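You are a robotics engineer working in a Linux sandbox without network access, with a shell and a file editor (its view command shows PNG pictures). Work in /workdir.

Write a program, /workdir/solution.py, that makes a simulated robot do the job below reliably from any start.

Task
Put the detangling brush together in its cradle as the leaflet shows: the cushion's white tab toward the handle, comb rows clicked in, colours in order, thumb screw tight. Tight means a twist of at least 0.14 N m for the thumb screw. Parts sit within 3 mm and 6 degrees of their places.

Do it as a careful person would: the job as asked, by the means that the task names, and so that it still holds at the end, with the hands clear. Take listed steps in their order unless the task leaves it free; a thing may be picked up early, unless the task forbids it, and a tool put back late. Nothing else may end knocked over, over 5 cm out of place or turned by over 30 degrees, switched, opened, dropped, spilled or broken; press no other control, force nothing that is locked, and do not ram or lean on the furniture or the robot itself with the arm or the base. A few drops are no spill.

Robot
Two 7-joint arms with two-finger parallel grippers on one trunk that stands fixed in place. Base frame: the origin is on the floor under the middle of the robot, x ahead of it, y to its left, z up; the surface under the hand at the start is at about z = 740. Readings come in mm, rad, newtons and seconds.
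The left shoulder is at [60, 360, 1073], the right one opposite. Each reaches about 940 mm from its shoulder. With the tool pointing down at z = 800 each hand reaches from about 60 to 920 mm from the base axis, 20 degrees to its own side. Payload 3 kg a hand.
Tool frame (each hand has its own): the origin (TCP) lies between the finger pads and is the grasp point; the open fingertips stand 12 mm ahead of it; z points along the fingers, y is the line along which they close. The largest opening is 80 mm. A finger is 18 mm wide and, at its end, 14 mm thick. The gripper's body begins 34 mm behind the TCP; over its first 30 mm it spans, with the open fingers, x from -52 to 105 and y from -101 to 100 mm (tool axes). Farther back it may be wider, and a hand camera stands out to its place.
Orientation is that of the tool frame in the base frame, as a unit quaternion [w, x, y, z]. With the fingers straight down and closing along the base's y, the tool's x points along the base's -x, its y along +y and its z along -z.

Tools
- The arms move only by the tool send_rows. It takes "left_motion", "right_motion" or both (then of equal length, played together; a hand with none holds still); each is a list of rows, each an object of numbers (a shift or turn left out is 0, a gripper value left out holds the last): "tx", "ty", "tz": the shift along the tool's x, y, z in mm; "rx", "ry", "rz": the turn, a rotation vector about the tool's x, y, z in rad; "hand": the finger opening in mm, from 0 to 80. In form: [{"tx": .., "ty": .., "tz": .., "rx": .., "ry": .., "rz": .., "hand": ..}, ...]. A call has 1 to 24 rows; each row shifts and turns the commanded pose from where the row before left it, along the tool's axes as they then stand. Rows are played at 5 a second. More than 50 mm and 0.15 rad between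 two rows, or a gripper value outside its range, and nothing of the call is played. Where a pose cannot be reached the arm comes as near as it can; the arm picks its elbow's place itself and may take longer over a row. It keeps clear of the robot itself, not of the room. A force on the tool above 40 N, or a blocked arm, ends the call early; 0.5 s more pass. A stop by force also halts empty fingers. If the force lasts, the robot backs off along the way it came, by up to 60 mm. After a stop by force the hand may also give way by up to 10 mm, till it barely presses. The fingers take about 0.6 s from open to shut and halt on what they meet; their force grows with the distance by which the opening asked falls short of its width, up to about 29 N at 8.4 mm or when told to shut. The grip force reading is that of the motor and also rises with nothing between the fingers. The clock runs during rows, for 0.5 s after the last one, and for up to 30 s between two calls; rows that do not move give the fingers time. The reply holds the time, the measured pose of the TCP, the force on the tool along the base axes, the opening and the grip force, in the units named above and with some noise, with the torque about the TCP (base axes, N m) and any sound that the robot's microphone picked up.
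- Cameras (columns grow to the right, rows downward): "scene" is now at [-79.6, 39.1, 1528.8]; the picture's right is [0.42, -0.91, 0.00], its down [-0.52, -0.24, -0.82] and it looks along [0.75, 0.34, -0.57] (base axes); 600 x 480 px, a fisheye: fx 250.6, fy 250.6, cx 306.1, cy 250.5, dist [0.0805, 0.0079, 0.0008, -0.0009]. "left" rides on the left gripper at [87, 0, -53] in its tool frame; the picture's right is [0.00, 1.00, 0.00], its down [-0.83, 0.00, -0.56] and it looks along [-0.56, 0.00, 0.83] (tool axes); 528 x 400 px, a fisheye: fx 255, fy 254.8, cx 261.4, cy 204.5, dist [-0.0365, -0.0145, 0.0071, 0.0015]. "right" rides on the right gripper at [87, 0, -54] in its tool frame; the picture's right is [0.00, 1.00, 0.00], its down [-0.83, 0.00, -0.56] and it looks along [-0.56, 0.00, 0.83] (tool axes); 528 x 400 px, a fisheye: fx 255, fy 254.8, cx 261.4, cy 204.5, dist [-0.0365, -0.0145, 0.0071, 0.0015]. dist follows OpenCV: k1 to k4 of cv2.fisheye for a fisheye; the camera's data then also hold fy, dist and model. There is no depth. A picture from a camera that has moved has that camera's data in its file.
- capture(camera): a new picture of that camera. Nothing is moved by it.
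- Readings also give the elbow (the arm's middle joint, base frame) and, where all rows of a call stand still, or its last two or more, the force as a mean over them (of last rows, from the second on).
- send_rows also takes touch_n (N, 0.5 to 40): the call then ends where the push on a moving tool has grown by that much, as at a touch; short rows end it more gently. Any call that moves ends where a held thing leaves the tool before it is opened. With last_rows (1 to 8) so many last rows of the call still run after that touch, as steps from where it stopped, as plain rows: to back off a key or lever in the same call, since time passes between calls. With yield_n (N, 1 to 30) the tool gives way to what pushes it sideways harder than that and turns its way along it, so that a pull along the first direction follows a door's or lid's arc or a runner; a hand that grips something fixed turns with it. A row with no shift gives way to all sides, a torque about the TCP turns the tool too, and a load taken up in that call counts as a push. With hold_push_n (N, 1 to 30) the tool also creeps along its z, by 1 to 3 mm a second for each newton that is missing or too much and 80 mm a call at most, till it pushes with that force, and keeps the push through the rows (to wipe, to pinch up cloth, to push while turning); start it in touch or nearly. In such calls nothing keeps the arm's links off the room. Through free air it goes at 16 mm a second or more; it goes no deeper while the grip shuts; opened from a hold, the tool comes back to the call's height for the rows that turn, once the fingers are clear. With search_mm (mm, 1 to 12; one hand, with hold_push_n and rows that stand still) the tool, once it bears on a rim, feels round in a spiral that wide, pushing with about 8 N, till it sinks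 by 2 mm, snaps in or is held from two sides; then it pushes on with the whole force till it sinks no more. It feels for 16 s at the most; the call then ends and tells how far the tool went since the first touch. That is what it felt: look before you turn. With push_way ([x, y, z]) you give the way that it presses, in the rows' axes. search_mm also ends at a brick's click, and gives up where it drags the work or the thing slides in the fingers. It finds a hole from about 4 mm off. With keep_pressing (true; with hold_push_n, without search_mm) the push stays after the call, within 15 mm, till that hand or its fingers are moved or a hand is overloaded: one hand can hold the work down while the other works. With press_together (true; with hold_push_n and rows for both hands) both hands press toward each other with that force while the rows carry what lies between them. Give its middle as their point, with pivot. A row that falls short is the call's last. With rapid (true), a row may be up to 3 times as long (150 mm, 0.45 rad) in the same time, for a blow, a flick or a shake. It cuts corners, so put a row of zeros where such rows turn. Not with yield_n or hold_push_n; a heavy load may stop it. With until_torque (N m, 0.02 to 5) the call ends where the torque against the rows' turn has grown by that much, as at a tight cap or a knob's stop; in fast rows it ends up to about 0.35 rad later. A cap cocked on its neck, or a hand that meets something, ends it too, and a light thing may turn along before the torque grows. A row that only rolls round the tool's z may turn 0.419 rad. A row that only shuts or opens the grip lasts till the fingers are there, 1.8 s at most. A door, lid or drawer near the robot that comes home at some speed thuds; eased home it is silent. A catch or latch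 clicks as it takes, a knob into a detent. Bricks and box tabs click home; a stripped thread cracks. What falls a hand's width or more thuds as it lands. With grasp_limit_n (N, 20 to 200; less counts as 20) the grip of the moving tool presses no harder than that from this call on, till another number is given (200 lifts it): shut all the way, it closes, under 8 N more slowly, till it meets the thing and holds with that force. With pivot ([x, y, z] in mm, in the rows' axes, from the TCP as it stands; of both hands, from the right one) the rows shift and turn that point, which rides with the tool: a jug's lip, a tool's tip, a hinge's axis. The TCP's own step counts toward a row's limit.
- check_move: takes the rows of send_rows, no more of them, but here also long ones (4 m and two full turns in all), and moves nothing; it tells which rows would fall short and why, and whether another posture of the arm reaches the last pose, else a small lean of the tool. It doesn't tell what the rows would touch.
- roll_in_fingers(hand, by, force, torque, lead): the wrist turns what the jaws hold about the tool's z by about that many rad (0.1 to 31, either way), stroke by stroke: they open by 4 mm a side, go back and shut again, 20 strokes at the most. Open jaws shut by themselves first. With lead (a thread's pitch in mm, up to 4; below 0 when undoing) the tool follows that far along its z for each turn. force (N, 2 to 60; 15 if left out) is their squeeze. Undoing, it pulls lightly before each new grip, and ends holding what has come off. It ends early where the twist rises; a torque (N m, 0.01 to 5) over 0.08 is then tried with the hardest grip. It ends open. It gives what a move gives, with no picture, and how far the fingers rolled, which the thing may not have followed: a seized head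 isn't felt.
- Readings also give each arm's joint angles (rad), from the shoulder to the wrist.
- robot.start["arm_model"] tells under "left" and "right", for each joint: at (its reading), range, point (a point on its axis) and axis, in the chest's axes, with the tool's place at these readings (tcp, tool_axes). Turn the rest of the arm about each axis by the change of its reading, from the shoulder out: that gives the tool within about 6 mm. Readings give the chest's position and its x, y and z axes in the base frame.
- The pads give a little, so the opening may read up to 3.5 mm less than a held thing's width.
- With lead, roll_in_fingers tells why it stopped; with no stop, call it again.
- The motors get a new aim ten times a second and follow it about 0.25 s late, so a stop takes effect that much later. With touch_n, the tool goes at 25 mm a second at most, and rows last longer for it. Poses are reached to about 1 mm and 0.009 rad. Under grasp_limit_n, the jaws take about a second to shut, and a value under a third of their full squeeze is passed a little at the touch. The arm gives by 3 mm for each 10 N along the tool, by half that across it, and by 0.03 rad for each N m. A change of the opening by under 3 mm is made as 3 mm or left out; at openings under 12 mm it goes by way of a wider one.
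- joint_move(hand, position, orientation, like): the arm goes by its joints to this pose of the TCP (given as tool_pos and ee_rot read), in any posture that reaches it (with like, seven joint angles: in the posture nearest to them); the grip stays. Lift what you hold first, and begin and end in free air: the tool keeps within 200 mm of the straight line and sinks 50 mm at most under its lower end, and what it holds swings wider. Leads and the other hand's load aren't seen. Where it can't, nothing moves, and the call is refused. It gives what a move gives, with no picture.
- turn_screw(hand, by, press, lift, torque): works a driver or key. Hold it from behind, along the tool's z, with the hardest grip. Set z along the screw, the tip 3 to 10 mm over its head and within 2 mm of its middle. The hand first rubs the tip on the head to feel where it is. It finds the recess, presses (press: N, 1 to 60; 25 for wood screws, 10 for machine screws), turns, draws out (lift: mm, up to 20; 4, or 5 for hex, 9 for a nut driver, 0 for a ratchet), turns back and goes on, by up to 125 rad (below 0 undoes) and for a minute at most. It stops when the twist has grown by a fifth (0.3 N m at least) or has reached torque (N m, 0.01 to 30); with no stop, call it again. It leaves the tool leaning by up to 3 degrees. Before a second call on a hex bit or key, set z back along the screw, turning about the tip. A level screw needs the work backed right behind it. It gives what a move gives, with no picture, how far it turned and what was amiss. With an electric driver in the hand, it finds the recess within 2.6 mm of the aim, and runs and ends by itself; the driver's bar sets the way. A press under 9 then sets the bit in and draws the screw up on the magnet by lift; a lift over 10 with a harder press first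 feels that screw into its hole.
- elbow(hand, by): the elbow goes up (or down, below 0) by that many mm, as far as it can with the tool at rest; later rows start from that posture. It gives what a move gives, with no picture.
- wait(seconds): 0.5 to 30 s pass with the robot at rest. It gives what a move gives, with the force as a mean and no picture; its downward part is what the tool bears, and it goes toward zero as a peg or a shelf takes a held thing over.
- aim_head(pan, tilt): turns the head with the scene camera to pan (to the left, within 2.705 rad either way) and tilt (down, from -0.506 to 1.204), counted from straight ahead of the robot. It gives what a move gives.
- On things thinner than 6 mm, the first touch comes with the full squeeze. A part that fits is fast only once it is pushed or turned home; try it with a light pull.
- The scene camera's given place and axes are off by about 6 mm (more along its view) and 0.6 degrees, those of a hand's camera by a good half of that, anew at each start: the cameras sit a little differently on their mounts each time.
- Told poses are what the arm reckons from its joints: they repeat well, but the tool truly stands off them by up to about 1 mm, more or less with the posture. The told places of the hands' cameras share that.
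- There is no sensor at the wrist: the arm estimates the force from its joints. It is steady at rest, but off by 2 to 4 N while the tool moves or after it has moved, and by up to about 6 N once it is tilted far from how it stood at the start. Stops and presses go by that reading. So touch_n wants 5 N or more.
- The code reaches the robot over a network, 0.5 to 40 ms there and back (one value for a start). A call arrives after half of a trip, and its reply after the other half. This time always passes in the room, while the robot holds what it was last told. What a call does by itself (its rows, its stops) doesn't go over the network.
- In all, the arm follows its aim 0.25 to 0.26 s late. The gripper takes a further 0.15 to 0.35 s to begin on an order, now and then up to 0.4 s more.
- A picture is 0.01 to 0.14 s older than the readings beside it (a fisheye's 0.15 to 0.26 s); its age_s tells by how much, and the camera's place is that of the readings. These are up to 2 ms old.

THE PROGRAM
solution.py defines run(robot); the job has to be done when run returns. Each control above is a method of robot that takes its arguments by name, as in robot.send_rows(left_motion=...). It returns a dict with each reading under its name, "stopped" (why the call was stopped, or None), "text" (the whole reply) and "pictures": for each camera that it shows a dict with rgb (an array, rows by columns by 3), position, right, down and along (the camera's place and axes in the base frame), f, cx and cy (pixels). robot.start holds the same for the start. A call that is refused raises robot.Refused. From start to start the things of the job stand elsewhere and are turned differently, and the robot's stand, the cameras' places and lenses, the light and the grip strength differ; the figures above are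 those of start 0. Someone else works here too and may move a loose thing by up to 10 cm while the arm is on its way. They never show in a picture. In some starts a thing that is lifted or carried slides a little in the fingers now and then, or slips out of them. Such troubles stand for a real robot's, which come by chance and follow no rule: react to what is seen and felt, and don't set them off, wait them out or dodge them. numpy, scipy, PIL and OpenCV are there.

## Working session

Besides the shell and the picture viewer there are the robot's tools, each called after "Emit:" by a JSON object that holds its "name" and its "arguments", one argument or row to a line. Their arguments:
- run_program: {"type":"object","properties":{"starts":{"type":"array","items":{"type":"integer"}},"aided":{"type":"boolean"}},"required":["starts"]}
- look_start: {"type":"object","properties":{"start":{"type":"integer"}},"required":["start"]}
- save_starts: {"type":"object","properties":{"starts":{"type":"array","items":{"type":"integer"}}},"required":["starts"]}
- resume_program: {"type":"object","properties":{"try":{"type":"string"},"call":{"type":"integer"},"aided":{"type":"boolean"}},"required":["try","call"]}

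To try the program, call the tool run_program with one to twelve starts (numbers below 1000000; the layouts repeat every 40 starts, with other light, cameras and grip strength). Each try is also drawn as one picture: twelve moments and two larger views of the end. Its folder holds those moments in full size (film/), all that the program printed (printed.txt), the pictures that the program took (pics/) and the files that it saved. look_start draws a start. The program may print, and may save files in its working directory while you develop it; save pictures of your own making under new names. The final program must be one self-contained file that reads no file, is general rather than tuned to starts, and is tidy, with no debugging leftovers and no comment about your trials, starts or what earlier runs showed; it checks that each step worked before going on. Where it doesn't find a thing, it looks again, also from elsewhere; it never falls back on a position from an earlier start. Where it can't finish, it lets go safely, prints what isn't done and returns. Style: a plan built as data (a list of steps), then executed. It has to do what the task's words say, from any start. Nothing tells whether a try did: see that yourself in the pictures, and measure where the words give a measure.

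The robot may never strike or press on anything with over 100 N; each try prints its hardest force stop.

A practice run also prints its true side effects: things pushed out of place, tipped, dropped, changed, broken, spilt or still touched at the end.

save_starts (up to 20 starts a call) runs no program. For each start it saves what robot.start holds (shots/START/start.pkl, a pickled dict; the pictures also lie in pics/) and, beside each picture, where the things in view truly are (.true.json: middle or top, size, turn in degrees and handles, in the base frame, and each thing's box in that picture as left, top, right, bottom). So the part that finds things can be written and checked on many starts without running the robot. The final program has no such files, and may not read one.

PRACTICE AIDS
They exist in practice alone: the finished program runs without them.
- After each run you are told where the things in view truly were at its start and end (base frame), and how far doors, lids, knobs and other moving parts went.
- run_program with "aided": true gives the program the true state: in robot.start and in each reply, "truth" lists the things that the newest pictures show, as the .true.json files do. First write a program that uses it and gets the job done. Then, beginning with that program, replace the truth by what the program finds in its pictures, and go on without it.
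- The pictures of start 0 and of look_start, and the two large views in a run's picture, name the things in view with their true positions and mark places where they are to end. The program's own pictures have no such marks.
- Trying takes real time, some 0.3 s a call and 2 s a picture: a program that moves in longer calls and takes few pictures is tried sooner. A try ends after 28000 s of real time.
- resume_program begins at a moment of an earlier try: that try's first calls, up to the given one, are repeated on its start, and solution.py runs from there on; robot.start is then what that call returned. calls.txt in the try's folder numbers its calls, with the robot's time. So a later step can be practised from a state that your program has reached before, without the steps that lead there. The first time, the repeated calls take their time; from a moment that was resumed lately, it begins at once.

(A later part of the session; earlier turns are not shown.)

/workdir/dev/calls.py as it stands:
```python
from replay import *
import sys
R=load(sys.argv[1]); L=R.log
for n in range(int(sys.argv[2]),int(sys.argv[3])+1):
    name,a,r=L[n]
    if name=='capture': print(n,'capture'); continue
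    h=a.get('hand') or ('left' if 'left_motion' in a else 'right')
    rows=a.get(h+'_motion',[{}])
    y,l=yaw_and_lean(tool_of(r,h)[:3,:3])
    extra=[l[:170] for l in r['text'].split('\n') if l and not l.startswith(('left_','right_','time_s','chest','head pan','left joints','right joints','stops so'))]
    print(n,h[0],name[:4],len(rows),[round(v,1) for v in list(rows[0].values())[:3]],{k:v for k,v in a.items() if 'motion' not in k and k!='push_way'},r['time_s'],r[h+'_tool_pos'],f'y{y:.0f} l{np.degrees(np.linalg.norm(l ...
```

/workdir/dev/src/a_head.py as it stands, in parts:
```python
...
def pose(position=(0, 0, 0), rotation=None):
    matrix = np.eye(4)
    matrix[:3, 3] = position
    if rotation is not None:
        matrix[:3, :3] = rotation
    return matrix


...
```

Emit:
{"name": "run_program", "arguments": {
  "starts": [7,10,14,15,16,17,18,19,20,21,22,23],
  "aided": true
}}

```text
start 7: the program ran to its end; ended at 1157 s after 600 calls; force stops 0; side effects: none; picture: runs/020_start7/film.png
truly, at the start (base frame, mm): brush cushion middle [701.0, 177.0, 746.0], turned 1.0 degrees; brush frame middle [723.0, 104.0, 744.0], turned 2.0 degrees; red comb row middle [581.0, 148.0, 744.0], turned 49.0 degrees; orange comb row middle [796.0, 176.0, 744.0], turned -28.0 degrees; yellow comb row middle [785.0, 51.0, 744.0], turned -133.0 degrees; green comb row middle [506.0, 7.0, 744.0], turned -134.0 degrees; blue comb row middle [744.0, -208.0, 744.0], turned -34.0 degrees; thumb screw middle [810.0, -58.0, 751.0], turned -176.0 degrees; hair towel middle [701.0, 339.0, 761.0], its own corners [[778.0, 415.0, 743.0], [710.0, 358.0, 743.0], [563.0, 393.0, 778.0], [666.0, 217.0, 746.0]], 28% lying open; brush back middle [591.0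, -88.0, 755.0], turned -90.0 degrees; thumb nut middle [566.0, -372.0, 747.0], turned -90.0 degrees; thumb nut middle [626.0, -372.0, 747.0], turned -90.0 degrees; crank middle [723.0, -363.0, 759.0], turned -5.0 degrees; mini blender base middle [739.0, 547.0, 782.0], turned -90.0 degrees; leaflet middle [933.0, -32.0, 873.0], turned -90.0 degrees; mill stand middle [631.0, -502.0, 810.0], turned -90.0 degrees
truly, at the end (base frame, mm): brush cushion middle [590.0, -35.0, 763.0], turned -90.0 degrees; brush frame middle [590.0, -45.0, 766.0], turned -90.0 degrees; red comb row middle [590.0, 0.0, 777.0], turned -89.0 degrees; orange comb row middle [590.0, -16.0, 777.0], turned -89.0 degrees; yellow comb row middle [590.0, -32.0, 777.0], turned -89.0 degrees; green comb row middle [590.0, -48.0, 777.0], turned -90.0 degrees; blue comb row middle [590.0, -64.0, 777.0], turned -90.0 degrees; thumb screw middle [591.0, -96.0, 769.0], turned -101.0 degrees; thumb nut middle [566.0, -372.0, 747.0], turned -90.0 degrees; mill stand middle [631.0, -502.0, 810.0], turned -90.0 degrees; thumb nut middle [626.0, -372.0, 747.0], turned -90.0 degrees; coarse sieve middle [566.0, -652.0, 753.0], turned -90.0 degrees
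TIGHT 1 troubles

start 10: the program ran to its end; ended at 181 s after 125 calls; force stops 0; side effects: none; picture: runs/020_start10/film.png
truly, at the start (base frame, mm): brush cushion middle [787.0, -78.0, 746.0], turned -104.0 degrees; brush frame middle [665.0, 30.0, 744.0], turned 1.0 degrees; red comb row middle [630.0, 39.0, 747.0], turned -97.0 degrees; orange comb row middle [484.0, -172.0, 744.0], turned -37.0 degrees; yellow comb row middle [773.0, 64.0, 744.0], turned -158.0 degrees; green comb row middle [465.0, -100.0, 744.0], turned -40.0 degrees; blue comb row middle [648.0, 91.0, 744.0], turned -44.0 degrees; thumb screw middle [603.0, -363.0, 751.0], turned 173.0 degrees; hair towel middle [702.0, 239.0, 761.0], its own corners [[778.0, 315.0, 743.0], [710.0, 258.0, 743.0], [563.0, 293.0, 778.0], [666.0, 116.0, 746.0]], 28% lying open; brush back middle [591.0, -188.0, 755.0], turned -90.0 degrees; mini blender base middle [739.0, 447.0, 782.0], turned -90.0 degrees; thumb nut middle [566.0, -472.0, 747.0], turned -90.0 degrees; thumb nut middle [626.0, -472.0, 747.0], turned -90.0 degrees; crank middle [723.0, -464.0, 759.0], turned -5.0 degrees
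truly, at the end (base frame, mm): brush cushion middle [787.0, -78.0, 746.0], turned -104.0 degrees; brush frame middle [665.0, 30.0, 744.0], turned 1.0 degrees; red comb row middle [630.0, 39.0, 747.0], turned -97.0 degrees; orange comb row middle [484.0, -172.0, 744.0], turned -37.0 degrees; yellow comb row middle [773.0, 64.0, 744.0], turned -158.0 degrees; green comb row middle [465.0, -100.0, 744.0], turned -40.0 degrees; blue comb row middle [648.0, 91.0, 744.0], turned -44.0 degrees; thumb screw middle [603.0, -363.0, 751.0], turned 173.0 degrees; thumb nut middle [566.0, -472.0, 747.0], turned -90.0 degrees; thumb nut middle [626.0, -472.0, 747.0], turned -90.0 degrees; mill stand middle [631.0, -602.0, 810.0], turned -90.0 degrees
FAILED 7 troubles

start 14: the program ran to its end; ended at 1103 s after 580 calls; force stops 0; side effects: none; picture: runs/020_start14/film.png
truly, at the start (base frame, mm): brush cushion middle [546.0, 123.0, 746.0], turned -61.0 degrees; brush frame middle [688.0, 148.0, 744.0], turned 21.0 degrees; red comb row middle [845.0, -259.0, 744.0], turned -78.0 degrees; orange comb row middle [607.0, -133.0, 744.0], turned -100.0 degrees; yellow comb row middle [802.0, 130.0, 744.0], turned 3.0 degrees; green comb row middle [732.0, -263.0, 744.0], turned -2.0 degrees; blue comb row middle [862.0, 113.0, 744.0], turned 35.0 degrees; thumb screw middle [750.0, 24.0, 751.0], turned -177.0 degrees; thumb nut middle [666.0, -322.0, 747.0], turned -90.0 degrees; thumb nut middle [726.0, -322.0, 747.0], turned -90.0 degrees; brush back middle [691.0, -38.0, 755.0], turned -90.0 degrees; crank middle [823.0, -313.0, 759.0], turned -5.0 degrees; mill stand middle [731.0, -452.0, 810.0], turned -90.0 degrees; hair towel middle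 [801.0, 389.0, 761.0], its own corners [[878.0, 465.0, 743.0], [810.0, 408.0, 743.0], [663.0, 443.0, 778.0], [766.0, 267.0, 746.0]], 28% lying open; bridge bar middle [846.0, -452.0, 745.0], turned -87.0 degrees
truly, at the end (base frame, mm): brush cushion middle [691.0, 16.0, 763.0], turned -89.0 degrees; brush frame middle [691.0, 6.0, 766.0], turned -89.0 degrees; red comb row middle [690.0, 50.0, 777.0], turned -89.0 degrees; orange comb row middle [690.0, 34.0, 777.0], turned -89.0 degrees; yellow comb row middle [691.0, 18.0, 777.0], turned -89.0 degrees; green comb row middle [691.0, 2.0, 777.0], turned -89.0 degrees; blue comb row middle [691.0, -14.0, 777.0], turned -89.0 degrees; thumb screw middle [691.0, -46.0, 769.0], turned 72.0 degrees
TIGHT 0 troubles

start 15: the program ran to its end; ended at 718 s after 455 calls; force stops 0; side effects: none; picture: runs/020_start15/film.png
truly, at the start (base frame, mm): brush cushion middle [564.0, 101.0, 746.0], turned -1.0 degrees; brush frame middle [683.0, 130.0, 744.0], turned -101.0 degrees; red comb row middle [477.0, 61.0, 744.0], turned 116.0 degrees; orange comb row middle [628.0, -255.0, 744.0], turned -1.0 degrees; yellow comb row middle [762.0, -1.0, 744.0], turned -73.0 degrees; green comb row middle [502.0, -34.0, 744.0], turned -88.0 degrees; blue comb row middle [755.0, 127.0, 744.0], turned -107.0 degrees; thumb screw middle [767.0, -114.0, 751.0], turned -97.0 degrees; hair towel middle [701.0, 339.0, 761.0], its own corners [[778.0, 415.0, 743.0], [710.0, 358.0, 743.0], [563.0, 393.0, 778.0], [666.0, 217.0, 746.0]], 28% lying open; brush back middle [591.0, -88.0, 755.0], turned -90.0 degrees; thumb nut middle [566.0, -372.0, 747.0], turned -90.0 degrees; thumb nut middle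 [626.0, -372.0, 747.0], turned -90.0 degrees; crank middle [723.0, -363.0, 759.0], turned -5.0 degrees; mill stand middle [631.0, -502.0, 810.0], turned -90.0 degrees; mini blender base middle [739.0, 547.0, 782.0], turned -90.0 degrees
truly, at the end (base frame, mm): brush cushion middle [592.0, -33.0, 763.0], turned -90.0 degrees; brush frame middle [683.0, 130.0, 744.0], turned -101.0 degrees; red comb row middle [592.0, 1.0, 777.0], turned -90.0 degrees; orange comb row middle [592.0, -15.0, 777.0], turned -89.0 degrees; yellow comb row middle [592.0, -31.0, 777.0], turned -90.0 degrees; green comb row middle [592.0, -47.0, 777.0], turned -90.0 degrees; blue comb row middle [591.0, -5.0, 797.0], turned 116.0 degrees; thumb screw middle [767.0, -114.0, 751.0], turned -97.0 degrees; thumb nut middle [566.0, -372.0, 747.0], turned -90.0 degrees; mill stand middle [631.0, -502.0, 810.0], turned -90.0 degrees; thumb nut middle [626.0, -372.0, 747.0], turned -90.0 degrees; coarse sieve middle [566.0, -652.0, 753.0], turned -90.0 degrees
FAILED 9 troubles

start 16: the program ran to its end; ended at 1141 s after 583 calls; force stops 0; side effects: none; picture: runs/020_start16/film.png
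truly, at the start (base frame, mm): brush cushion middle [473.0, 54.0, 746.0], turned -86.0 degrees; brush frame middle [749.0, 111.0, 744.0], turned 105.0 degrees; red comb row middle [654.0, -212.0, 744.0], turned 6.0 degrees; orange comb row middle [652.0, 97.0, 744.0], turned -16.0 degrees; yellow comb row middle [768.0, -226.0, 744.0], turned 107.0 degrees; green comb row middle [671.0, 23.0, 745.0], turned 165.0 degrees; blue comb row middle [786.0, -11.0, 744.0], turned 115.0 degrees; thumb screw middle [721.0, -23.0, 755.0], turned -97.0 degrees; thumb nut middle [566.0, -372.0, 747.0], turned -90.0 degrees; thumb nut middle [626.0, -372.0, 747.0], turned -90.0 degrees; hair towel middle [701.0, 339.0, 761.0], its own corners [[778.0, 415.0, 743.0], [710.0, 358.0, 743.0], [563.0, 393.0, 778.0], [666.0, 217.0, 746.0]], 28% lying open; brush back middle [591.0, -88.0, 755.0], turned -90.0 degrees; mill stand middle [631.0, -502.0, 810.0], turned -90.0 degrees; crank middle [723.0, -363.0, 759.0], turned -5.0 degrees
truly, at the end (base frame, mm): brush cushion middle [591.0, -33.0, 763.0], turned -90.0 degrees; brush frame middle [591.0, -43.0, 766.0], turned -90.0 degrees; red comb row middle [591.0, 1.0, 777.0], turned -89.0 degrees; orange comb row middle [591.0, -15.0, 777.0], turned -90.0 degrees; yellow comb row middle [591.0, -31.0, 777.0], turned -90.0 degrees; green comb row middle [591.0, -47.0, 777.0], turned -90.0 degrees; blue comb row middle [591.0, -63.0, 777.0], turned -89.0 degrees; thumb screw middle [591.0, -95.0, 769.0], turned -97.0 degrees; thumb nut middle [566.0, -372.0, 747.0], turned -90.0 degrees; mill stand middle [631.0, -502.0, 810.0], turned -90.0 degrees; thumb nut middle [626.0, -372.0, 747.0], turned -90.0 degrees; coarse sieve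 middle [566.0, -652.0, 753.0], turned -90.0 degrees
TIGHT 0 troubles

start 17: the program ran to its end; ended at 1123 s after 576 calls; force stops 0; side effects: none; picture: runs/020_start17/film.png
truly, at the start (base frame, mm): brush cushion middle [488.0, 165.0, 746.0], turned -104.0 degrees; brush frame middle [771.0, 212.0, 744.0], turned -107.0 degrees; red comb row middle [759.0, -151.0, 744.0], turned 167.0 degrees; orange comb row middle [800.0, 2.0, 744.0], turned 30.0 degrees; yellow comb row middle [649.0, -140.0, 744.0], turned 61.0 degrees; green comb row middle [690.0, 203.0, 744.0], turned 6.0 degrees; blue comb row middle [631.0, 198.0, 744.0], turned 1.0 degrees; thumb screw middle [683.0, -72.0, 751.0], turned 72.0 degrees; thumb nut middle [566.0, -272.0, 747.0], turned -90.0 degrees; thumb nut middle [626.0, -272.0, 747.0], turned -90.0 degrees; mill stand middle [631.0, -402.0, 810.0], turned -90.0 degrees; crank middle [723.0, -264.0, 759.0], turned -5.0 degrees; brush back middle [591.0, 12.0, 755.0], turned -90.0 degrees; bridge bar middle [746.0, -402.0, 745.0], turned -87.0 degrees; coarse sieve middle [566.0, -552.0, 753.0], turned -90.0 degrees; hair towel middle [702.0, 439.0, 761.0], its own corners [[778.0, 515.0, 743.0], [710.0, 458.0, 743.0], [563.0, 493.0, 778.0], [666.0, 316.0, 746.0]], 28% lying open
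truly, at the end (base frame, mm): brush cushion middle [591.0, 66.0, 763.0], turned -89.0 degrees; brush frame middle [591.0, 57.0, 766.0], turned -90.0 degrees; red comb row middle [591.0, 101.0, 777.0], turned -90.0 degrees; orange comb row middle [591.0, 85.0, 777.0], turned -89.0 degrees; yellow comb row middle [591.0, 69.0, 777.0], turned -89.0 degrees; green comb row middle [591.0, 53.0, 777.0], turned -90.0 degrees; blue comb row middle [591.0, 37.0, 777.0], turned -89.0 degrees; thumb screw middle [591.0, 4.0, 769.0], turned -98.0 degrees; coarse sieve middle [566.0, -552.0, 753.0], turned -90.0 degrees; mill stand middle [631.0, -402.0, 810.0], turned -90.0 degrees; thumb nut middle [566.0, -272.0, 747.0], turned -90.0 degrees; fine sieve middle [656.0, -552.0, 753.0], turned -90.0 degrees; thumb nut middle [626.0, -272.0, 747.0], turned -90.0 degrees
TIGHT 0 troubles

start 18: the program ran to its end; ended at 1214 s after 645 calls; force stops 0; side effects: none; picture: runs/020_start18/film.png
truly, at the start (base frame, mm): brush cushion middle [482.0, 201.0, 746.0], turned 155.0 degrees; brush frame middle [683.0, 158.0, 744.0], turned 120.0 degrees; red comb row middle [709.0, -224.0, 744.0], turned 60.0 degrees; orange comb row middle [581.0, 194.0, 744.0], turned 127.0 degrees; yellow comb row middle [788.0, 189.0, 744.0], turned -139.0 degrees; green comb row middle [426.0, 27.0, 744.0], turned -132.0 degrees; blue comb row middle [787.0, -5.0, 744.0], turned -61.0 degrees; thumb screw middle [712.0, -127.0, 751.0], turned -158.0 degrees; thumb nut middle [566.0, -322.0, 747.0], turned -90.0 degrees; thumb nut middle [626.0, -322.0, 747.0], turned -90.0 degrees; hair towel middle [701.0, 389.0, 761.0], its own corners [[778.0, 465.0,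 743.0], [710.0, 408.0, 743.0], [563.0, 443.0, 778.0], [666.0, 267.0, 746.0]], 28% lying open; brush back middle [591.0, -38.0, 755.0], turned -90.0 degrees; crank middle [723.0, -313.0, 759.0], turned -5.0 degrees; mill stand middle [631.0, -452.0, 810.0], turned -90.0 degrees
truly, at the end (base frame, mm): brush cushion middle [591.0, 16.0, 763.0], turned -89.0 degrees; brush frame middle [591.0, 6.0, 766.0], turned -89.0 degrees; red comb row middle [590.0, 50.0, 777.0], turned -88.0 degrees; orange comb row middle [590.0, 34.0, 777.0], turned -90.0 degrees; yellow comb row middle [590.0, 18.0, 777.0], turned -89.0 degrees; green comb row middle [591.0, 2.0, 777.0], turned -90.0 degrees; blue comb row middle [591.0, -14.0, 777.0], turned -89.0 degrees; thumb screw middle [591.0, -46.0, 769.0], turned -162.0 degrees; thumb nut middle [566.0, -322.0, 747.0], turned -90.0 degrees; coarse sieve middle [566.0, -602.0, 753.0], turned -90.0 degrees; mill stand middle [631.0, -452.0, 810.0], turned -90.0 degrees; thumb nut middle [626.0, -322.0, 747.0], turned -90.0 degrees
TIGHT 2 troubles

start 19: the program ran to its end; ended at 2108 s after 1356 calls; force stops 0; side effects: none; picture: runs/020_start19/film.png
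truly, at the start (base frame, mm): brush cushion middle [512.0, 121.0, 746.0], turned 163.0 degrees; brush frame middle [767.0, 140.0, 744.0], turned 23.0 degrees; red comb row middle [705.0, -224.0, 744.0], turned -90.0 degrees; orange comb row middle [837.0, 135.0, 744.0], turned -148.0 degrees; yellow comb row middle [803.0, -87.0, 745.0], turned -52.0 degrees; green comb row middle [589.0, 203.0, 744.0], turned -44.0 degrees; blue comb row middle [735.0, 205.0, 744.0], turned 157.0 degrees; thumb screw middle [769.0, -11.0, 756.0], turned -141.0 degrees; thumb nut middle [616.0, -322.0, 747.0], turned -90.0 degrees; thumb nut middle [676.0, -322.0, 747.0], turned -90.0 degrees; crank middle [773.0, -313.0, 759.0], turned -5.0 degrees; mill stand middle [681.0, -452.0, 810.0], turned -90.0 degrees; brush back middle [641.0, -38.0, 755.0], turned -90.0 degrees; hair towel middle [751.0, 389.0, 761.0], its own corners [[828.0, 465.0, 743.0], [760.0, 408.0, 743.0], [613.0, 443.0, 778.0], [716.0, 267.0, 746.0]], 28% lying open; bridge bar middle [796.0, -452.0, 745.0], turned -87.0 degrees; coarse sieve middle [616.0, -602.0, 753.0], turned -90.0 degrees
truly, at the end (base frame, mm): brush cushion middle [641.0, 16.0, 763.0], turned -90.0 degrees; brush frame middle [641.0, 6.0, 766.0], turned -89.0 degrees; red comb row middle [640.0, 51.0, 777.0], turned -90.0 degrees; orange comb row middle [640.0, 35.0, 777.0], turned -90.0 degrees; yellow comb row middle [641.0, 19.0, 777.0], turned -90.0 degrees; green comb row middle [641.0, 3.0, 777.0], turned -90.0 degrees; blue comb row middle [641.0, -13.0, 777.0], turned -88.0 degrees; thumb screw middle [641.0, -46.0, 769.0], turned 169.0 degrees; thumb nut middle [616.0, -322.0, 747.0], turned -90.0 degrees; coarse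 sieve middle [616.0, -602.0, 753.0], turned -90.0 degrees; mill stand middle [681.0, -452.0, 810.0], turned -90.0 degrees
TIGHT 4 troubles

start 20: the program ran to its end; ended at 1159 s after 610 calls; force stops 0; side effects: none; picture: runs/020_start20/film.png
truly, at the start (base frame, mm): brush cushion middle [566.0, 90.0, 746.0], turned -103.0 degrees; brush frame middle [711.0, 98.0, 744.0], turned 160.0 degrees; red comb row middle [739.0, -231.0, 744.0], turned -116.0 degrees; orange comb row middle [657.0, -298.0, 744.0], turned -39.0 degrees; yellow comb row middle [795.0, -201.0, 744.0], turned 137.0 degrees; green comb row middle [779.0, 1.0, 744.0], turned 67.0 degrees; blue comb row middle [479.0, -36.0, 744.0], turned 146.0 degrees; thumb screw middle [704.0, -359.0, 751.0], turned -42.0 degrees; thumb nut middle [566.0, -422.0, 747.0], turned -90.0 degrees; hair towel middle [702.0, 289.0, 761.0], its own corners [[778.0, 365.0, 743.0], [710.0, 308.0, 743.0], [563.0, 343.0, 778.0], [666.0, 167.0, 746.0]], 28% lying open; thumb nut middle [626.0, -422.0, 747.0], turned -90.0 degrees; brush back middle [591.0, -138.0, 755.0], turned -90.0 degrees; mill stand middle [631.0, -552.0, 810.0], turned -90.0 degrees; crank middle [723.0, -413.0, 759.0], turned -5.0 degrees; leaflet middle [933.0, -82.0, 873.0], turned -90.0 degrees
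truly, at the end (base frame, mm): brush cushion middle [591.0, -83.0, 763.0], turned -90.0 degrees; brush frame middle [592.0, -93.0, 766.0], turned -90.0 degrees; red comb row middle [591.0, -49.0, 777.0], turned -89.0 degrees; orange comb row middle [591.0, -65.0, 777.0], turned -89.0 degrees; yellow comb row middle [591.0, -81.0, 777.0], turned -90.0 degrees; green comb row middle [591.0, -97.0, 777.0], turned -90.0 degrees; blue comb row middle [591.0, -113.0, 777.0], turned -90.0 degrees; thumb screw middle [591.0, -145.0, 769.0], turned -115.0 degrees; thumb nut middle [566.0, -422.0, 747.0], turned -90.0 degrees; thumb nut middle [626.0, -422.0, 747.0], turned -90.0 degrees; mill stand middle [631.0, -552.0, 810.0], turned -90.0 degrees
TIGHT 1 troubles

start 21: the program ran to its end; ended at 1140 s after 585 calls; force stops 0; side effects: none; picture: runs/020_start21/film.png
truly, at the start (base frame, mm): brush cushion middle [500.0, 107.0, 746.0], turned -18.0 degrees; brush frame middle [761.0, 123.0, 744.0], turned 99.0 degrees; red comb row middle [767.0, -43.0, 744.0], turned 7.0 degrees; orange comb row middle [775.0, -135.0, 744.0], turned 30.0 degrees; yellow comb row middle [671.0, -262.0, 744.0], turned 38.0 degrees; green comb row middle [741.0, -244.0, 744.0], turned -99.0 degrees; blue comb row middle [668.0, 84.0, 744.0], turned -120.0 degrees; thumb screw middle [654.0, -30.0, 751.0], turned 68.0 degrees; thumb nut middle [566.0, -372.0, 747.0], turned -90.0 degrees; thumb nut middle [626.0, -372.0, 747.0], turned -90.0 degrees; hair towel middle [702.0, 339.0, 761.0], its own corners [[778.0, 415.0, 743.0], [710.0, 358.0, 743.0], [563.0, 393.0, 778.0], [666.0, 216.0, 746.0]], 28% lying open; brush back middle [591.0, -88.0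, 755.0], turned -90.0 degrees; crank middle [723.0, -364.0, 759.0], turned -5.0 degrees; mill stand middle [631.0, -502.0, 810.0], turned -90.0 degrees; mini blender base middle [739.0, 547.0, 782.0], turned -90.0 degrees; bridge bar middle [746.0, -502.0, 745.0], turned -87.0 degrees
truly, at the end (base frame, mm): brush cushion middle [590.0, -35.0, 763.0], turned -90.0 degrees; brush frame middle [590.0, -45.0, 766.0], turned -90.0 degrees; red comb row middle [590.0, -1.0, 777.0], turned -89.0 degrees; orange comb row middle [590.0, -17.0, 777.0], turned -90.0 degrees; yellow comb row middle [590.0, -33.0, 777.0], turned -90.0 degrees; green comb row middle [590.0, -49.0, 777.0], turned -90.0 degrees; blue comb row middle [590.0, -65.0, 777.0], turned -89.0 degrees; thumb screw middle [591.0, -97.0, 769.0], turned -118.0 degrees; thumb nut middle [566.0, -372.0, 747.0], turned -90.0 degrees; mill stand middle [631.0, -502.0, 810.0], turned -90.0 degrees; thumb nut middle [626.0, -372.0, 747.0], turned -90.0 degrees; coarse sieve middle [566.0, -652.0, 753.0], turned -90.0 degrees
TIGHT 0 troubles

start 22: the program ran to its end; ended at 1123 s after 594 calls; force stops 0; side effects: none; picture: runs/020_start22/film.png
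truly, at the start (base frame, mm): brush cushion middle [425.0, 162.0, 746.0], turned -159.0 degrees; brush frame middle [727.0, 250.0, 744.0], turned -164.0 degrees; red comb row middle [463.0, 12.0, 744.0], turned 164.0 degrees; orange comb row middle [666.0, -20.0, 744.0], turned -173.0 degrees; yellow comb row middle [783.0, -68.0, 744.0], turned 9.0 degrees; green comb row middle [797.0, 148.0, 744.0], turned 4.0 degrees; blue comb row middle [654.0, -189.0, 744.0], turned 145.0 degrees; thumb screw middle [562.0, -139.0, 751.0], turned 123.0 degrees; thumb nut middle [566.0, -272.0, 747.0], turned -90.0 degrees; thumb nut middle [626.0, -272.0, 747.0], turned -90.0 degrees; brush back middle [591.0, 12.0, 755.0], turned -90.0 degrees; mill stand middle [631.0, -402.0, 810.0], turned -90.0 degrees; hair towel middle [702.0, 439.0, 761.0], its own corners [[778.0, 515.0, 743.0], [710.0, 458.0, 743.0], [563.0, 493.0, 778.0], [666.0, 316.0, 746.0]], 28% lying open; crank middle [723.0, -264.0, 759.0], turned -5.0 degrees; bridge bar middle [746.0, -402.0, 745.0], turned -87.0 degrees; coarse sieve middle [566.0, -552.0, 753.0], turned -90.0 degrees
truly, at the end (base frame, mm): brush cushion middle [591.0, 67.0, 763.0], turned -90.0 degrees; brush frame middle [591.0, 57.0, 766.0], turned -90.0 degrees; red comb row middle [591.0, 101.0, 777.0], turned -89.0 degrees; orange comb row middle [591.0, 85.0, 777.0], turned -90.0 degrees; yellow comb row middle [591.0, 69.0, 777.0], turned -90.0 degrees; green comb row middle [591.0, 53.0, 777.0], turned -89.0 degrees; blue comb row middle [591.0, 37.0, 777.0], turned -90.0 degrees; thumb screw middle [591.0, 4.0, 769.0], turned -99.0 degrees; coarse sieve middle [566.0, -552.0, 753.0], turned -90.0 degrees; mill stand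 middle [631.0, -402.0, 810.0], turned -90.0 degrees; thumb nut middle [566.0, -272.0, 747.0], turned -90.0 degrees; fine sieve middle [656.0, -552.0, 753.0], turned -90.0 degrees; thumb nut middle [626.0, -272.0, 747.0], turned -90.0 degrees
TIGHT 1 troubles

start 23: the program ran to its end; ended at 674 s after 411 calls; force stops 0; side effects: none; picture: runs/020_start23/film.png
truly, at the start (base frame, mm): brush cushion middle [513.0, 195.0, 746.0], turned -40.0 degrees; brush frame middle [673.0, 176.0, 744.0], turned 12.0 degrees; red comb row middle [659.0, -222.0, 744.0], turned -4.0 degrees; orange comb row middle [747.0, 82.0, 747.0], turned 0.0 degrees; yellow comb row middle [776.0, 163.0, 744.0], turned 103.0 degrees; green comb row middle [446.0, -46.0, 744.0], turned 23.0 degrees; blue comb row middle [679.0, 18.0, 745.0], turned 177.0 degrees; thumb screw middle [788.0, 0.0, 751.0], turned -6.0 degrees; thumb nut middle [566.0, -322.0, 747.0], turned -90.0 degrees; thumb nut middle [626.0, -322.0, 747.0], turned -90.0 degrees; crank middle [723.0, -313.0, 759.0], turned -5.0 degrees; hair towel middle [701.0, 389.0, 761.0], its own corners [[778.0, 465.0, 743.0], [710.0, 408.0, 743.0], [563.0, 443.0, 778.0], [666.0, 267.0, 746.0]], 28% lying open; brush back middle [591.0, -38.0, 755.0], turned -90.0 degrees; mill stand middle [631.0, -452.0, 810.0], turned -90.0 degrees; bridge bar middle [746.0, -452.0, 745.0], turned -87.0 degrees
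truly, at the end (base frame, mm): brush cushion middle [424.0, -194.0, 746.0], turned -91.0 degrees; brush frame middle [673.0, 176.0, 744.0], turned 12.0 degrees; red comb row middle [425.0, -159.0, 760.0], turned -91.0 degrees; orange comb row middle [424.0, -175.0, 760.0], turned -91.0 degrees; yellow comb row middle [368.0, -174.0, 757.0], turned -91.0 degrees; green comb row middle [446.0, -46.0, 744.0], turned 23.0 degrees; blue comb row middle [679.0, 18.0, 745.0], turned 177.0 degrees; thumb screw middle [788.0, 0.0, 751.0], turned -6.0 degrees; thumb nut middle [566.0, -322.0, 747.0], turned -90.0 degrees; coarse sieve middle [566.0, -602.0, 753.0], turned -90.0 degrees; mill stand middle [631.0, -452.0, 810.0], turned -90.0 degrees; thumb nut middle [626.0, -322.0, 747.0], turned -90.0 degrees
FAILED 8 troubles
```

```bash
cd /workdir; cat > dev/troubles.sh <<'E'
#!/bin/bash
for d in /workdir/runs/$1_start*; do echo "${d##*start}: $(tail -1 $d/trace.txt) replans $(grep -c REPLAN $d/trace.txt)"; grep -v "^[# ]" $d/trace.txt | grep -v "^END" | sed 's/; the commanded pose.*//; s/stopped in row [0-9]* ([a-z]* hand): //; s/^Not done.*/Not done/' | uniq -c | cut -c4-150; done
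E
chmod +x dev/troubles.sh; dev/troubles.sh 020; grep -n "yellow" runs/020_start23/trace.txt | tail -12 | cut -c1-200 >/dev/null; sed -n '/approach fit.*yellow/,$p' runs/020_start23/trace.txt | head -20 | cut -c1-260
```

```text
10: END calls 125 t 181 cpu 37 replans 0
   6 put the cushion in, tab toward the handle: there is no room to take the cushion
   1 Not done
14: END calls 580 t 1103 cpu 82 replans 1
15: END calls 455 t 718 cpu 116 replans 0
   1 click the yellow comb row in: the right arm was stopped: the held thing left the tool
   1 click the green comb row in: the right arm was stopped: the held thing left the tool
   1 click the blue comb row in: the left arm was stopped: the held thing left the tool
   5 click the blue comb row in: there is no room to take the blue row
   1 Not done
16: END calls 583 t 1141 cpu 96 replans 1
17: END calls 576 t 1123 cpu 82 replans 0
18: END calls 645 t 1214 cpu 108 replans 0
   1 lay the frame on: the left arm was stopped: the held thing left the tool
   1 lay the frame on: there is no room to take the frame
19: END calls 1356 t 2108 cpu 195 replans 15
   4 set the thumb screw in its hole: the thumb screw did not get to its place
20: END calls 610 t 1159 cpu 86 replans 2
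   1 set the thumb screw in its hole: the thumb screw did not go home
21: END calls 585 t 1140 cpu 82 replans 1
22: END calls 594 t 1123 cpu 85 replans 2
   1 put the cushion in, tab toward the handle: the hand fell short of its pose
23: END calls 411 t 674 cpu 89 replans 0
   1 click the yellow comb row in: the yellow row does not sit in its place
   2 click the yellow comb row in: the yellow row did not click in
   1 laying a part down: the right arm was stopped: the force on the tool changed by as much as was asked
   2 click the yellow comb row in: the right arm was stopped: the force on the tool changed by as much as was asked
   1 click the yellow comb row in: the fingers met something at the yellow row
   1 Not done
7: END calls 600 t 1157 cpu 85 replans 2
   1 set the thumb screw in its hole: the hand fell short of its pose
#272 t446 approach fit right w36.5 m5.0 lean 0 yellow row [ 421.2 -191.7  756.5] r1/0  err [-0.8  0.3 -0.5] ttilt 0
   #281 pick -> op 35.9
   #285 sight: inhand [ 0.01 -0.46 -0.17] [0.2 1.3 0.1] back [ 0.01 -0.14] seat [-0.49  0.39] home [592.1  19.6 782.7]
   #289 sight: inhand [ 0.65  0.44 -0.49] [-0.1 -0.  -0.2] back [0.16 0.09] seat [-0.39  0.59] home [592.   20.2 782.2]
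      #291 send_rows {'touch_n': 6.0} [592.7, 20.5, 789.1] F [0.3, -2.0, 0.7] op 35.9 ['stopped in row 11 (right hand): TOUCH']
      #292 send_rows {'hold_push_n': 24.0, 'search_mm': 3} [590.6, 17.6, 783.4] F [1.4, -1.8, 2.0] op 35.9 ['the right tool went since the first touch: [-1.8, -2.7, -0.8]', 'heard: snap', 'stopped in row 6 (right hand): it sank and bears again, or is held from
   #296 sits -> False yellow row [591.8  18.6 776.5] r1/0  err [ 1.8  1.6 -0.5] ttilt 0
   #299 sits -> False yellow row [591.8  18.6 776.5] r1/0  err [ 1.8  1.6 -0.5] ttilt 0
click the yellow comb row in: the yellow row does not sit in its place
#299 t483 recover op 79.9 held False
   #306 inspect -> yellow row [589.8  16.4 776.9] r1/1 ov 0.81 sup 0.82 nv2 err [-0.2 -0.6 -0.1] ttilt 0
#306 t493 approach fit right w36.5 m5.0 lean 0 yellow row [589.8  16.4 776.9] r1/1 ov 0.81 sup 0.82 nv2 err [-0.2 -0.6 -0.1] ttilt 0
   #314 pick -> op 35.9
   #318 sight: inhand [-0.83 -0.64 -0.19] [-0.3  1.1 -0. ] back [-1.42 -0.37] seat [0. 0.] home [590.3  17.1 783.6]
   #322 sight: inhand [-0.64  0.06  0.19] [ 0.1  1.  -0.2] back [-0.05  0.27] seat [0. 0.] home [590.2  17.1 783.8]
      #324 send_rows {'touch_n': 6.0} [590.5, 17.9, 784.4] F [-0.5, -1.9, 1.7] op 36.0 ['stopped in row 15 (right hand): TOUCH']
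      #325 send_rows {'hold_push_n': 24.0} [591.3, 18.3, 783.8] F [-6.8, -6.7, 25.1] op 36.0 []
      #326 send_rows {'hold_push_n': 24.0, 'search_mm': 3} [590.7, 16.2, 783.7] F [0.6, -0.1, 2.5] op 36.0 ['the right tool went since the first touch: [-0.7, -2.2, 0.1]', 'stopped in row 6 (right hand): it sank and bears again, or is held from two sides']
      #327 send_rows {'hold_push_n': 30} [591.7, 17.3, 783.2] F [-5.8, -6.7, 30.1] op 36.0 []
click the yellow comb row in: the yellow row did not click in
```

```bash
cd /workdir && grep -h -B1 -A1 "fell short" runs/020_start{7,22}/trace.txt | cut -c1-170; echo; grep -h -B6 -A3 "did not go home" runs/020_start20/trace.txt | cut -c1-250; echo; sed -n '/left the tool/,$p' runs/020_start18/trace.txt | head -14 | cut -c1-170
```

```text
   #481 sits -> True frame [591.3 -44.7 766.5] r0/0  err [ 0.3 -0.7  0.5] ttilt 0
set the thumb screw in its hole: the hand fell short of its pose
#485 t773 recover op 79.9 held False
--
#71 t106 approach fit right w41 m5.0 lean 0 cushion [425.1 162.5 746.4] r0/0 ov 0.95 sup 0.92 nv3 err [0.1 0.5 0.4] ttilt 0
put the cushion in, tab toward the handle: the hand fell short of its pose
#75 t118 recover op 50.5 held False

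#486 t745 approach fit right w21.2 m5.0 lean 55 thumb screw [ 421.2 -211.3  750.7] r0/0  err [ 2.2 -0.3 -0.3] ttilt 90
   #496 pick -> op 20.8
   #500 sight: inhand [ 0.62  0.78 -0.05] [-0.3 -0.6 -0. ] back [0.98 0.98] seat [-0.45  0.66] home [ 591.7 -152.6  787.7]
   #504 sight: inhand [ 1.11 -0.    0.86] [-0.2 -2.7  0. ] back [ 0.16 -0.24] seat [-1.04 -0.2 ] home [ 591.7 -151.7  788.2]
      #506 send_rows {'touch_n': 6.0} [592.2, -151.5, 796.7] F [0.7, 0.5, 1.6] op 20.8 ['stopped in row 8 (right hand): TOUCH']
      #507 send_rows {'hold_push_n': 6.0, 'search_mm': 3} [594.5, -151.2, 795.8] F [-2.1, 1.8, 4.0] op 20.8 ['the right tool went since the first touch: [2.3, 0.3, -0.8]']
set the thumb screw in its hole: the thumb screw did not go home
#507 t791 recover op 20.8 held True
      #511 send_rows {'touch_n': 6.0} [421.8, -197.1, 761.6] F [0.7, -0.2, 1.7] op 20.8 ['stopped in row 14 (right hand): TOUCH']
#513 t804 approach fit right w21.2 m5.0 lean 55 thumb screw [ 422.3 -210.5  750.7] r0/0  err [ 1.3 -2.5 -0.3] ttilt 90

      #435 send_rows {} [565.6, 37.0, 822.1] F [0.6, 0.4, 1.9] op 0.0 ['stopped in row 11 (left hand): the held thing left the tool']
lay the frame on: the left arm was stopped: stopped in row 11 (left hand): the held thing left the tool; the commanded pose is now the measured one
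#435 t669 recover op 0.0 held True
#438 t673 seek frame
   #446 seek -> frame [597.2  90.6 749.2] r0/8 ov 0.35 sup 0.14 nv1 err [ -9.8  18.6 -22.8] ttilt 37
   #457 inspect -> frame [580.7  45.4 749.5] r0/6 ov 0.44 sup 0.28 nv1 err [-26.3 -26.6 -22.5] ttilt 37
lay the frame on: there is no room to take the frame
#457 t710 recover op 79.8 held False
   #464 inspect -> frame LOST true [607.0, 72.0, 772.0]
#464 t723 seek frame
   #468 seek -> frame [622.9  86.  747. ] r0/6 ov 0.39 sup 0.28 nv1 err [ 15.9  14.  -25. ] ttilt 37
   #474 inspect -> frame LOST true [607.0, 72.0, 772.0]
#474 t741 seek frame
   #481 seek -> frame [606.6  67.  758.1] r0/10 ov 0.64 sup 0.34 nv1 err [ -0.4  -5.  -13.9] ttilt 37
```

```bash
cd /workdir && ./py dev/calls.py 020_start7 482 486 j| cut -c1-420;  ./py dev/calls.py 020_start22 72 78 j | cut -c1-420; sed -n '/left the tool/,$p' runs/020_start18/trace.txt | sed -n 15,26p | cut -c1-170;  sed -n '/left arm was stopped/,$p' runs/020_start15/trace.txt | head -8 | cut -c1-170
```

```text
482 l send 2 [-0.1, -0.1, -44.5] {} 764.9 [591.0, -35.9, 900.4] y-90 l0 [-0.3, 0.4, -1.0] 63.8  [-0.349, 1.239, 1.386, 1.676, -1.253, 1.358, -0.304]
483 l send 13 [37.5, -18.4, -11.6] {} 768.0 [349.5, 449.8, 1048.5] y0 l0 [-0.4, -2.1, 0.9] 63.8  [-2.264, 1.414, 2.206, 2.73, -0.925, 1.658, 0.552]
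484 r send 15 [-30.8, 26.2, 15.6] {} 772.0 [811.4, -57.3, 816.0] y22 l10 [-0.8, -0.5, 0.3] 79.9  [-2.332, -1.302, 2.302, 0.965, 0.935, 1.023, -0.314]
485 r send 3 [0.0] {} 773.1 [811.3, -57.0, 816.4] y22 l10 [0.1, -0.2, 0.0] 79.9  [-2.33, -1.3, 2.302, 0.969, 0.937, 1.019, -0.316]
486 r send 3 [-1.4, -0.0, -8.2] {} 774.2 [811.4, -56.6, 840.5] y22 l10 [1.0, 0.3, -1.5] 79.9  [-2.316, -1.262, 2.285, 0.988, 0.93, 1.047, -0.318]
72 l send 2 [0.0, -0.0, -42.1] {} 108.6 [424.8, 162.0, 899.9] y-103 l0 [-0.7, -0.2, -1.1] 80.0  [-0.813, -0.309, 1.389, 2.653, 0.536, 0.616, -1.691]
73 l send 15 [17.5, -9.3, -10.0] {} 112.3 [350.0, 449.9, 1050.6] y0 l0 [-1.2, -0.9, -0.7] 80.0  [-1.042, -0.991, 0.674, 2.784, 0.583, 1.283, -0.813]
74 r send 15 [-5.2, 40.8, 17.6] {} 116.7 [429.3, 161.2, 786.2] y20 l0 [1.0, 0.7, -1.4] 50.5  [0.412, 0.815, 0.579, 1.808, -0.656, 0.723, 1.011]
75 r send 3 [0.0] {} 118.5 [428.5, 161.1, 786.0] y20 l0 [1.4, 0.9, -1.3] 50.5  [0.412, 0.813, 0.579, 1.81, -0.658, 0.723, 1.014]
76 r send 3 [-0.0, -0.1, -8.3] {} 119.7 [428.4, 161.2, 810.8] y20 l0 [1.0, -0.1, -1.1] 50.5  [0.393, 0.764, 0.606, 1.827, -0.625, 0.752, 0.995]
77 r send 1 [0.3, 2.5, 21.6] {} 120.6 [427.3, 163.6, 789.0] y20 l0 [1.4, -0.7, 0.0] 50.5  [0.414, 0.813, 0.583, 1.803, -0.641, 0.731, 0.993]
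78 r send 2 [0.0] {} 121.5 [427.4, 163.4, 789.3] y20 l0 [1.4, -0.7, 0.1] 50.5  [0.414, 0.812, 0.583, 1.805, -0.641, 0.731, 0.993]
   #488 inspect -> frame [607.1  71.9 772.4] r0/37 ov 0.84 sup 0.81 nv3 err [ 0.1 -0.1  0.4] ttilt 37
#488 t766 approach shift right w56 m5.0 lean 29 frame [607.1  71.9 772.4] r0/37 ov 0.84 sup 0.81 nv3 err [ 0.1 -0.1  0.4] ttilt 37
   #498 pick -> op 55.2
#504 t801 approach fit right w56 m5.0 lean 0 frame [ 421.1 -110.8  744. ] r0/0  err [ 2.1 -0.8  0. ] ttilt 0
   #514 pick -> op 55.2
   #519 sight: inhand [ 0.27 -0.45 -0.81] [-0.4  0.3 -0.2] back [-0.36  0.04] seat [0. 0.] home [590.7  13.8 774.9]
   #523 sight: inhand [0.17 0.09 0.52] [-0.2 -0.  -0. ] back [-0.17  0.69] seat [-0.  0.] home [590.7  14.3 775.4]
      #526 send_rows {'hold_push_n': 10.0} [590.8, 15.4, 775.7] F [0.2, 0.3, 8.4] op 55.2 []
   #531 sits -> True frame [590.5   7.4 766. ] r0/0  err [-0.5  0.4 -0. ] ttilt 0
   #539 inspect -> thumb screw [ 713.  -126.5  750.4] r0/0 ov 0.52 sup 0.56 nv3 err [ 1.   0.5 -0.6] ttilt 90
#539 t848 approach shift right w21.2 m2.5 lean 10 thumb screw [ 713.  -126.5  750.4] r0/0 ov 0.52 sup 0.56 nv3 err [ 1.   0.5 -0.6] ttilt 90
   #547 pick -> op 20.9
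click the blue comb row in: the left arm was stopped: stopped in row 7 (left hand): the held thing left the tool; the commanded pose is now the measured one
#404 t622 recover op 0.0 held True
#407 t625 seek blue row
   #412 seek -> blue row [633.8  27.6 746. ] r0/8 ov 0.74 sup 0.31 nv1 err [ 42.8  32.6 -51. ] ttilt 95
   #421 inspect -> blue row [572.1  34.4 745.8] r0/4 ov 0.51 sup 0.24 nv1 err [-18.9  39.4 -51.2] ttilt 95
click the blue comb row in: there is no room to take the blue row
#421 t645 recover op 79.8 held False
   #429 inspect -> blue row [579.1  20.4 759.9] r2/5 ov 0.49 sup 0.17 nv1 err [-11.9  25.4 -37.1] ttilt 95
```

```bash
cd /workdir && for f in runs/019_start*/trace.txt runs/020_start*/trace.txt; do sed -n '/\(pick\|approach\) fit.*screw/,/screw_gap/p' $f | grep "sight\|hold_push" | sed 's/back.*home/home/; s/ *#[0-9]* //; s/sight: inhand//; s/send_rows//; s/op 2.*since the first touch//; s/.hold_push_n.: 6.0//;s/F \[.*\] op.*//' | tr -s ' ' | tr '\n' '|' | cut -c1-260; echo; done | grep .
```

```text
 [ 1.16 -0.47 -0.59] [-0.3 0. -0. ] home [ 641.7 -203.9 787.1]| [0.46 0.23 0.79] [-0.1 -3.7 0. ] home [ 641.2 -204.1 787.4]| {} [641.7, -205.3, 785.7] |
 [ 1.76 -0.61 -0.4 ] [0. 1. 0.] home [ 590.8 -153.3 788.3]| [ 0.87 -0.77 -0.3 ] [ 0. -0.1 0. ] home [ 592. -153.9 788. ]| {} [591.5, -153.4, 787.2] |
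 [ 0.2 -0.8 0.19] [ 0.1 2.8 -0. ] home [ 640.9 -103.9 788.3]| [ 0.55 -0.08 -0.12] [-0. 0.6 0. ] home [ 640.8 -103.5 788.3]| {} [640.6, -103.9, 788.1] |
 [0.52 1.85 0.7 ] [ 1. -0.9 0. ] home [ 591.1 -153. 788.8]| [0.49 0.26 0.09] [ 0.2 -2.1 -0. ] home [ 590.8 -154.3 788.6]| {} [590.9, -154.4, 788.0] |
 [-0.23 0.9 -0.05] [-0. 0.5 0. ] home [ 591.3 -106.5 788.2]| [ 1.14 -0.32 0.61] [-0. -2.6 -0. ] home [ 590.3 -104.9 788.4]| {} [590.3, -104.9, 786.4] |
 [0.7 0.05 1.34] [-0.3 1.5 -0. ] home [ 641.5 -153.4 789.7]| [ 0.74 0.42 -0.06] [-0. 0.5 -0. ] home [ 642. -154.4 789.7]| {} [641.9, -154.4, 789.0] |
 [-0.07 1.49 0.22] [0.3 1.4 0. ] home [590. -4.2 788. ]| [0.33 0.33 0.52] [ 0.6 -3.5 -0. ] home [589.8 -3.3 788. ]| {} [590.1, -4.1, 786.8] |
 [ 1. -0.08 -0.05] [-0.1 0.3 -0. ] home [ 641.6 -153.8 787.4]| [ 1.27 -0.3 0.13] [-0. -2.4 0. ] home [ 641.3 -154.8 787.1]| {} [641.6, -154.6, 786.3] |
 [-0. -0.6 0.59] [-0. -1. -0.] home [ 592.4 -104.8 788.4]| [ 0.52 -1.27 -0.06] [0.1 0.3 0. ] home [ 592.7 -104. 788.4]| {} [591.5, -104.4, 787.2] |
 [ 0.97 0.51 -0.32] [0.1 0. 0. ] home [591.3 -4.3 787.4]| [ 0.13 -0.97 -0.2 ] [-0. 0.9 -0. ] home [591.9 -3.8 787.3]| {} [591.6, -3.5, 787.0] |
 [ 0.53 -0.53 0.07] [ 0.1 4.5 -0. ] home [ 592.5 -105.1 788.3]| [ 0.43 -0.01 -0.66] [-0. 0.9 -0. ] home [ 591.9 -105. 787.7]| {} [591.8, -105.1, 787.5] |
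 [ 0.26 -1.24 0.58] [ 0.1 2.7 -0. ] home [691.9 -53.4 788.5]| [ 0.82 -0.39 0.17] [-0.1 -0.9 0. ] home [691.6 -54. 788.6]| {} [691.7, -53.9, 788.1] |
 [ 0.46 -0.28 1.11] [0. 1. 0.] home [ 591.6 -103.4 788.7]| [-0.4 -0.04 -0.22] [-0.1 -0.1 0. ] home [ 591.1 -103.5 788.5]| {} [591.3, -104.2, 787.9] |
 [ 0.79 0.89 -0.72] [0.6 0.1 0. ] home [589.8 -5.7 786.9]| [ 0.26 -0.22 0.05] [0.6 0.3 0. ] home [590.6 -4.2 787. ]| {} [590.6, -3.9, 786.2] |
 [ 1.1 -0.65 1.29] [-0.6 0.8 -0. ] home [591. -51.3 789.6]| [ 1.55 -0.29 -0.19] [-0. -2.3 0. ] home [590.8 -52.9 789.1]| {} [592.0, -52.7, 790.7] |
 [ 0.11 0.1 -0.08] [-0.3 0.3 -0. ] home [640.7 -55. 788.3]| [0.28 0.13 0.11] [-0. -0.1 0. ] home [641.3 -54.7 788.4]| {} [641.7, -55.4, 787.4] |
 [ 0.62 0.78 -0.05] [-0.3 -0.6 -0. ] home [ 591.7 -152.6 787.7]| [ 1.11 -0. 0.86] [-0.2 -2.7 0. ] home [ 591.7 -151.7 788.2]| {, 'search_mm': 3} [594.5, -151.2, 795.8] F [-2.1, 1.8, 4.0] : [2.3, 0.3, -0.8]']| [0.89 0.59 0.3 ] [-0.1 -0.1 0. ] home [ 593.2 -152.
 [ 1.04 -0.99 -0.18] [-0.4 1.1 -0. ] home [ 590.5 -103.2 787.7]| [ 1.42 -0.24 0.2 ] [-0.1 -2.7 0. ] home [ 591.1 -103.1 787.5]| {} [591.2, -103.4, 786.9] |
 [ 1.13 -0.91 1.05] [-0. 3. 0.] home [592.6 -2.6 789.4]| [ 0.47 -0.1 -0.14] [ 0.1 -0.3 -0. ] home [592.5 -1.4 789.2]| {} [591.7, -2.6, 788.7] |
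 [-0.36 -1.5 0.27] [-0.3 1.8 -0. ] home [ 591.4 -105.3 788.5]| [0.7 0.78 0.24] [-0.3 -1.2 0. ] home [ 589.3 -104.4 788.6]| {} [590.2, -104.2, 787.0] |
```

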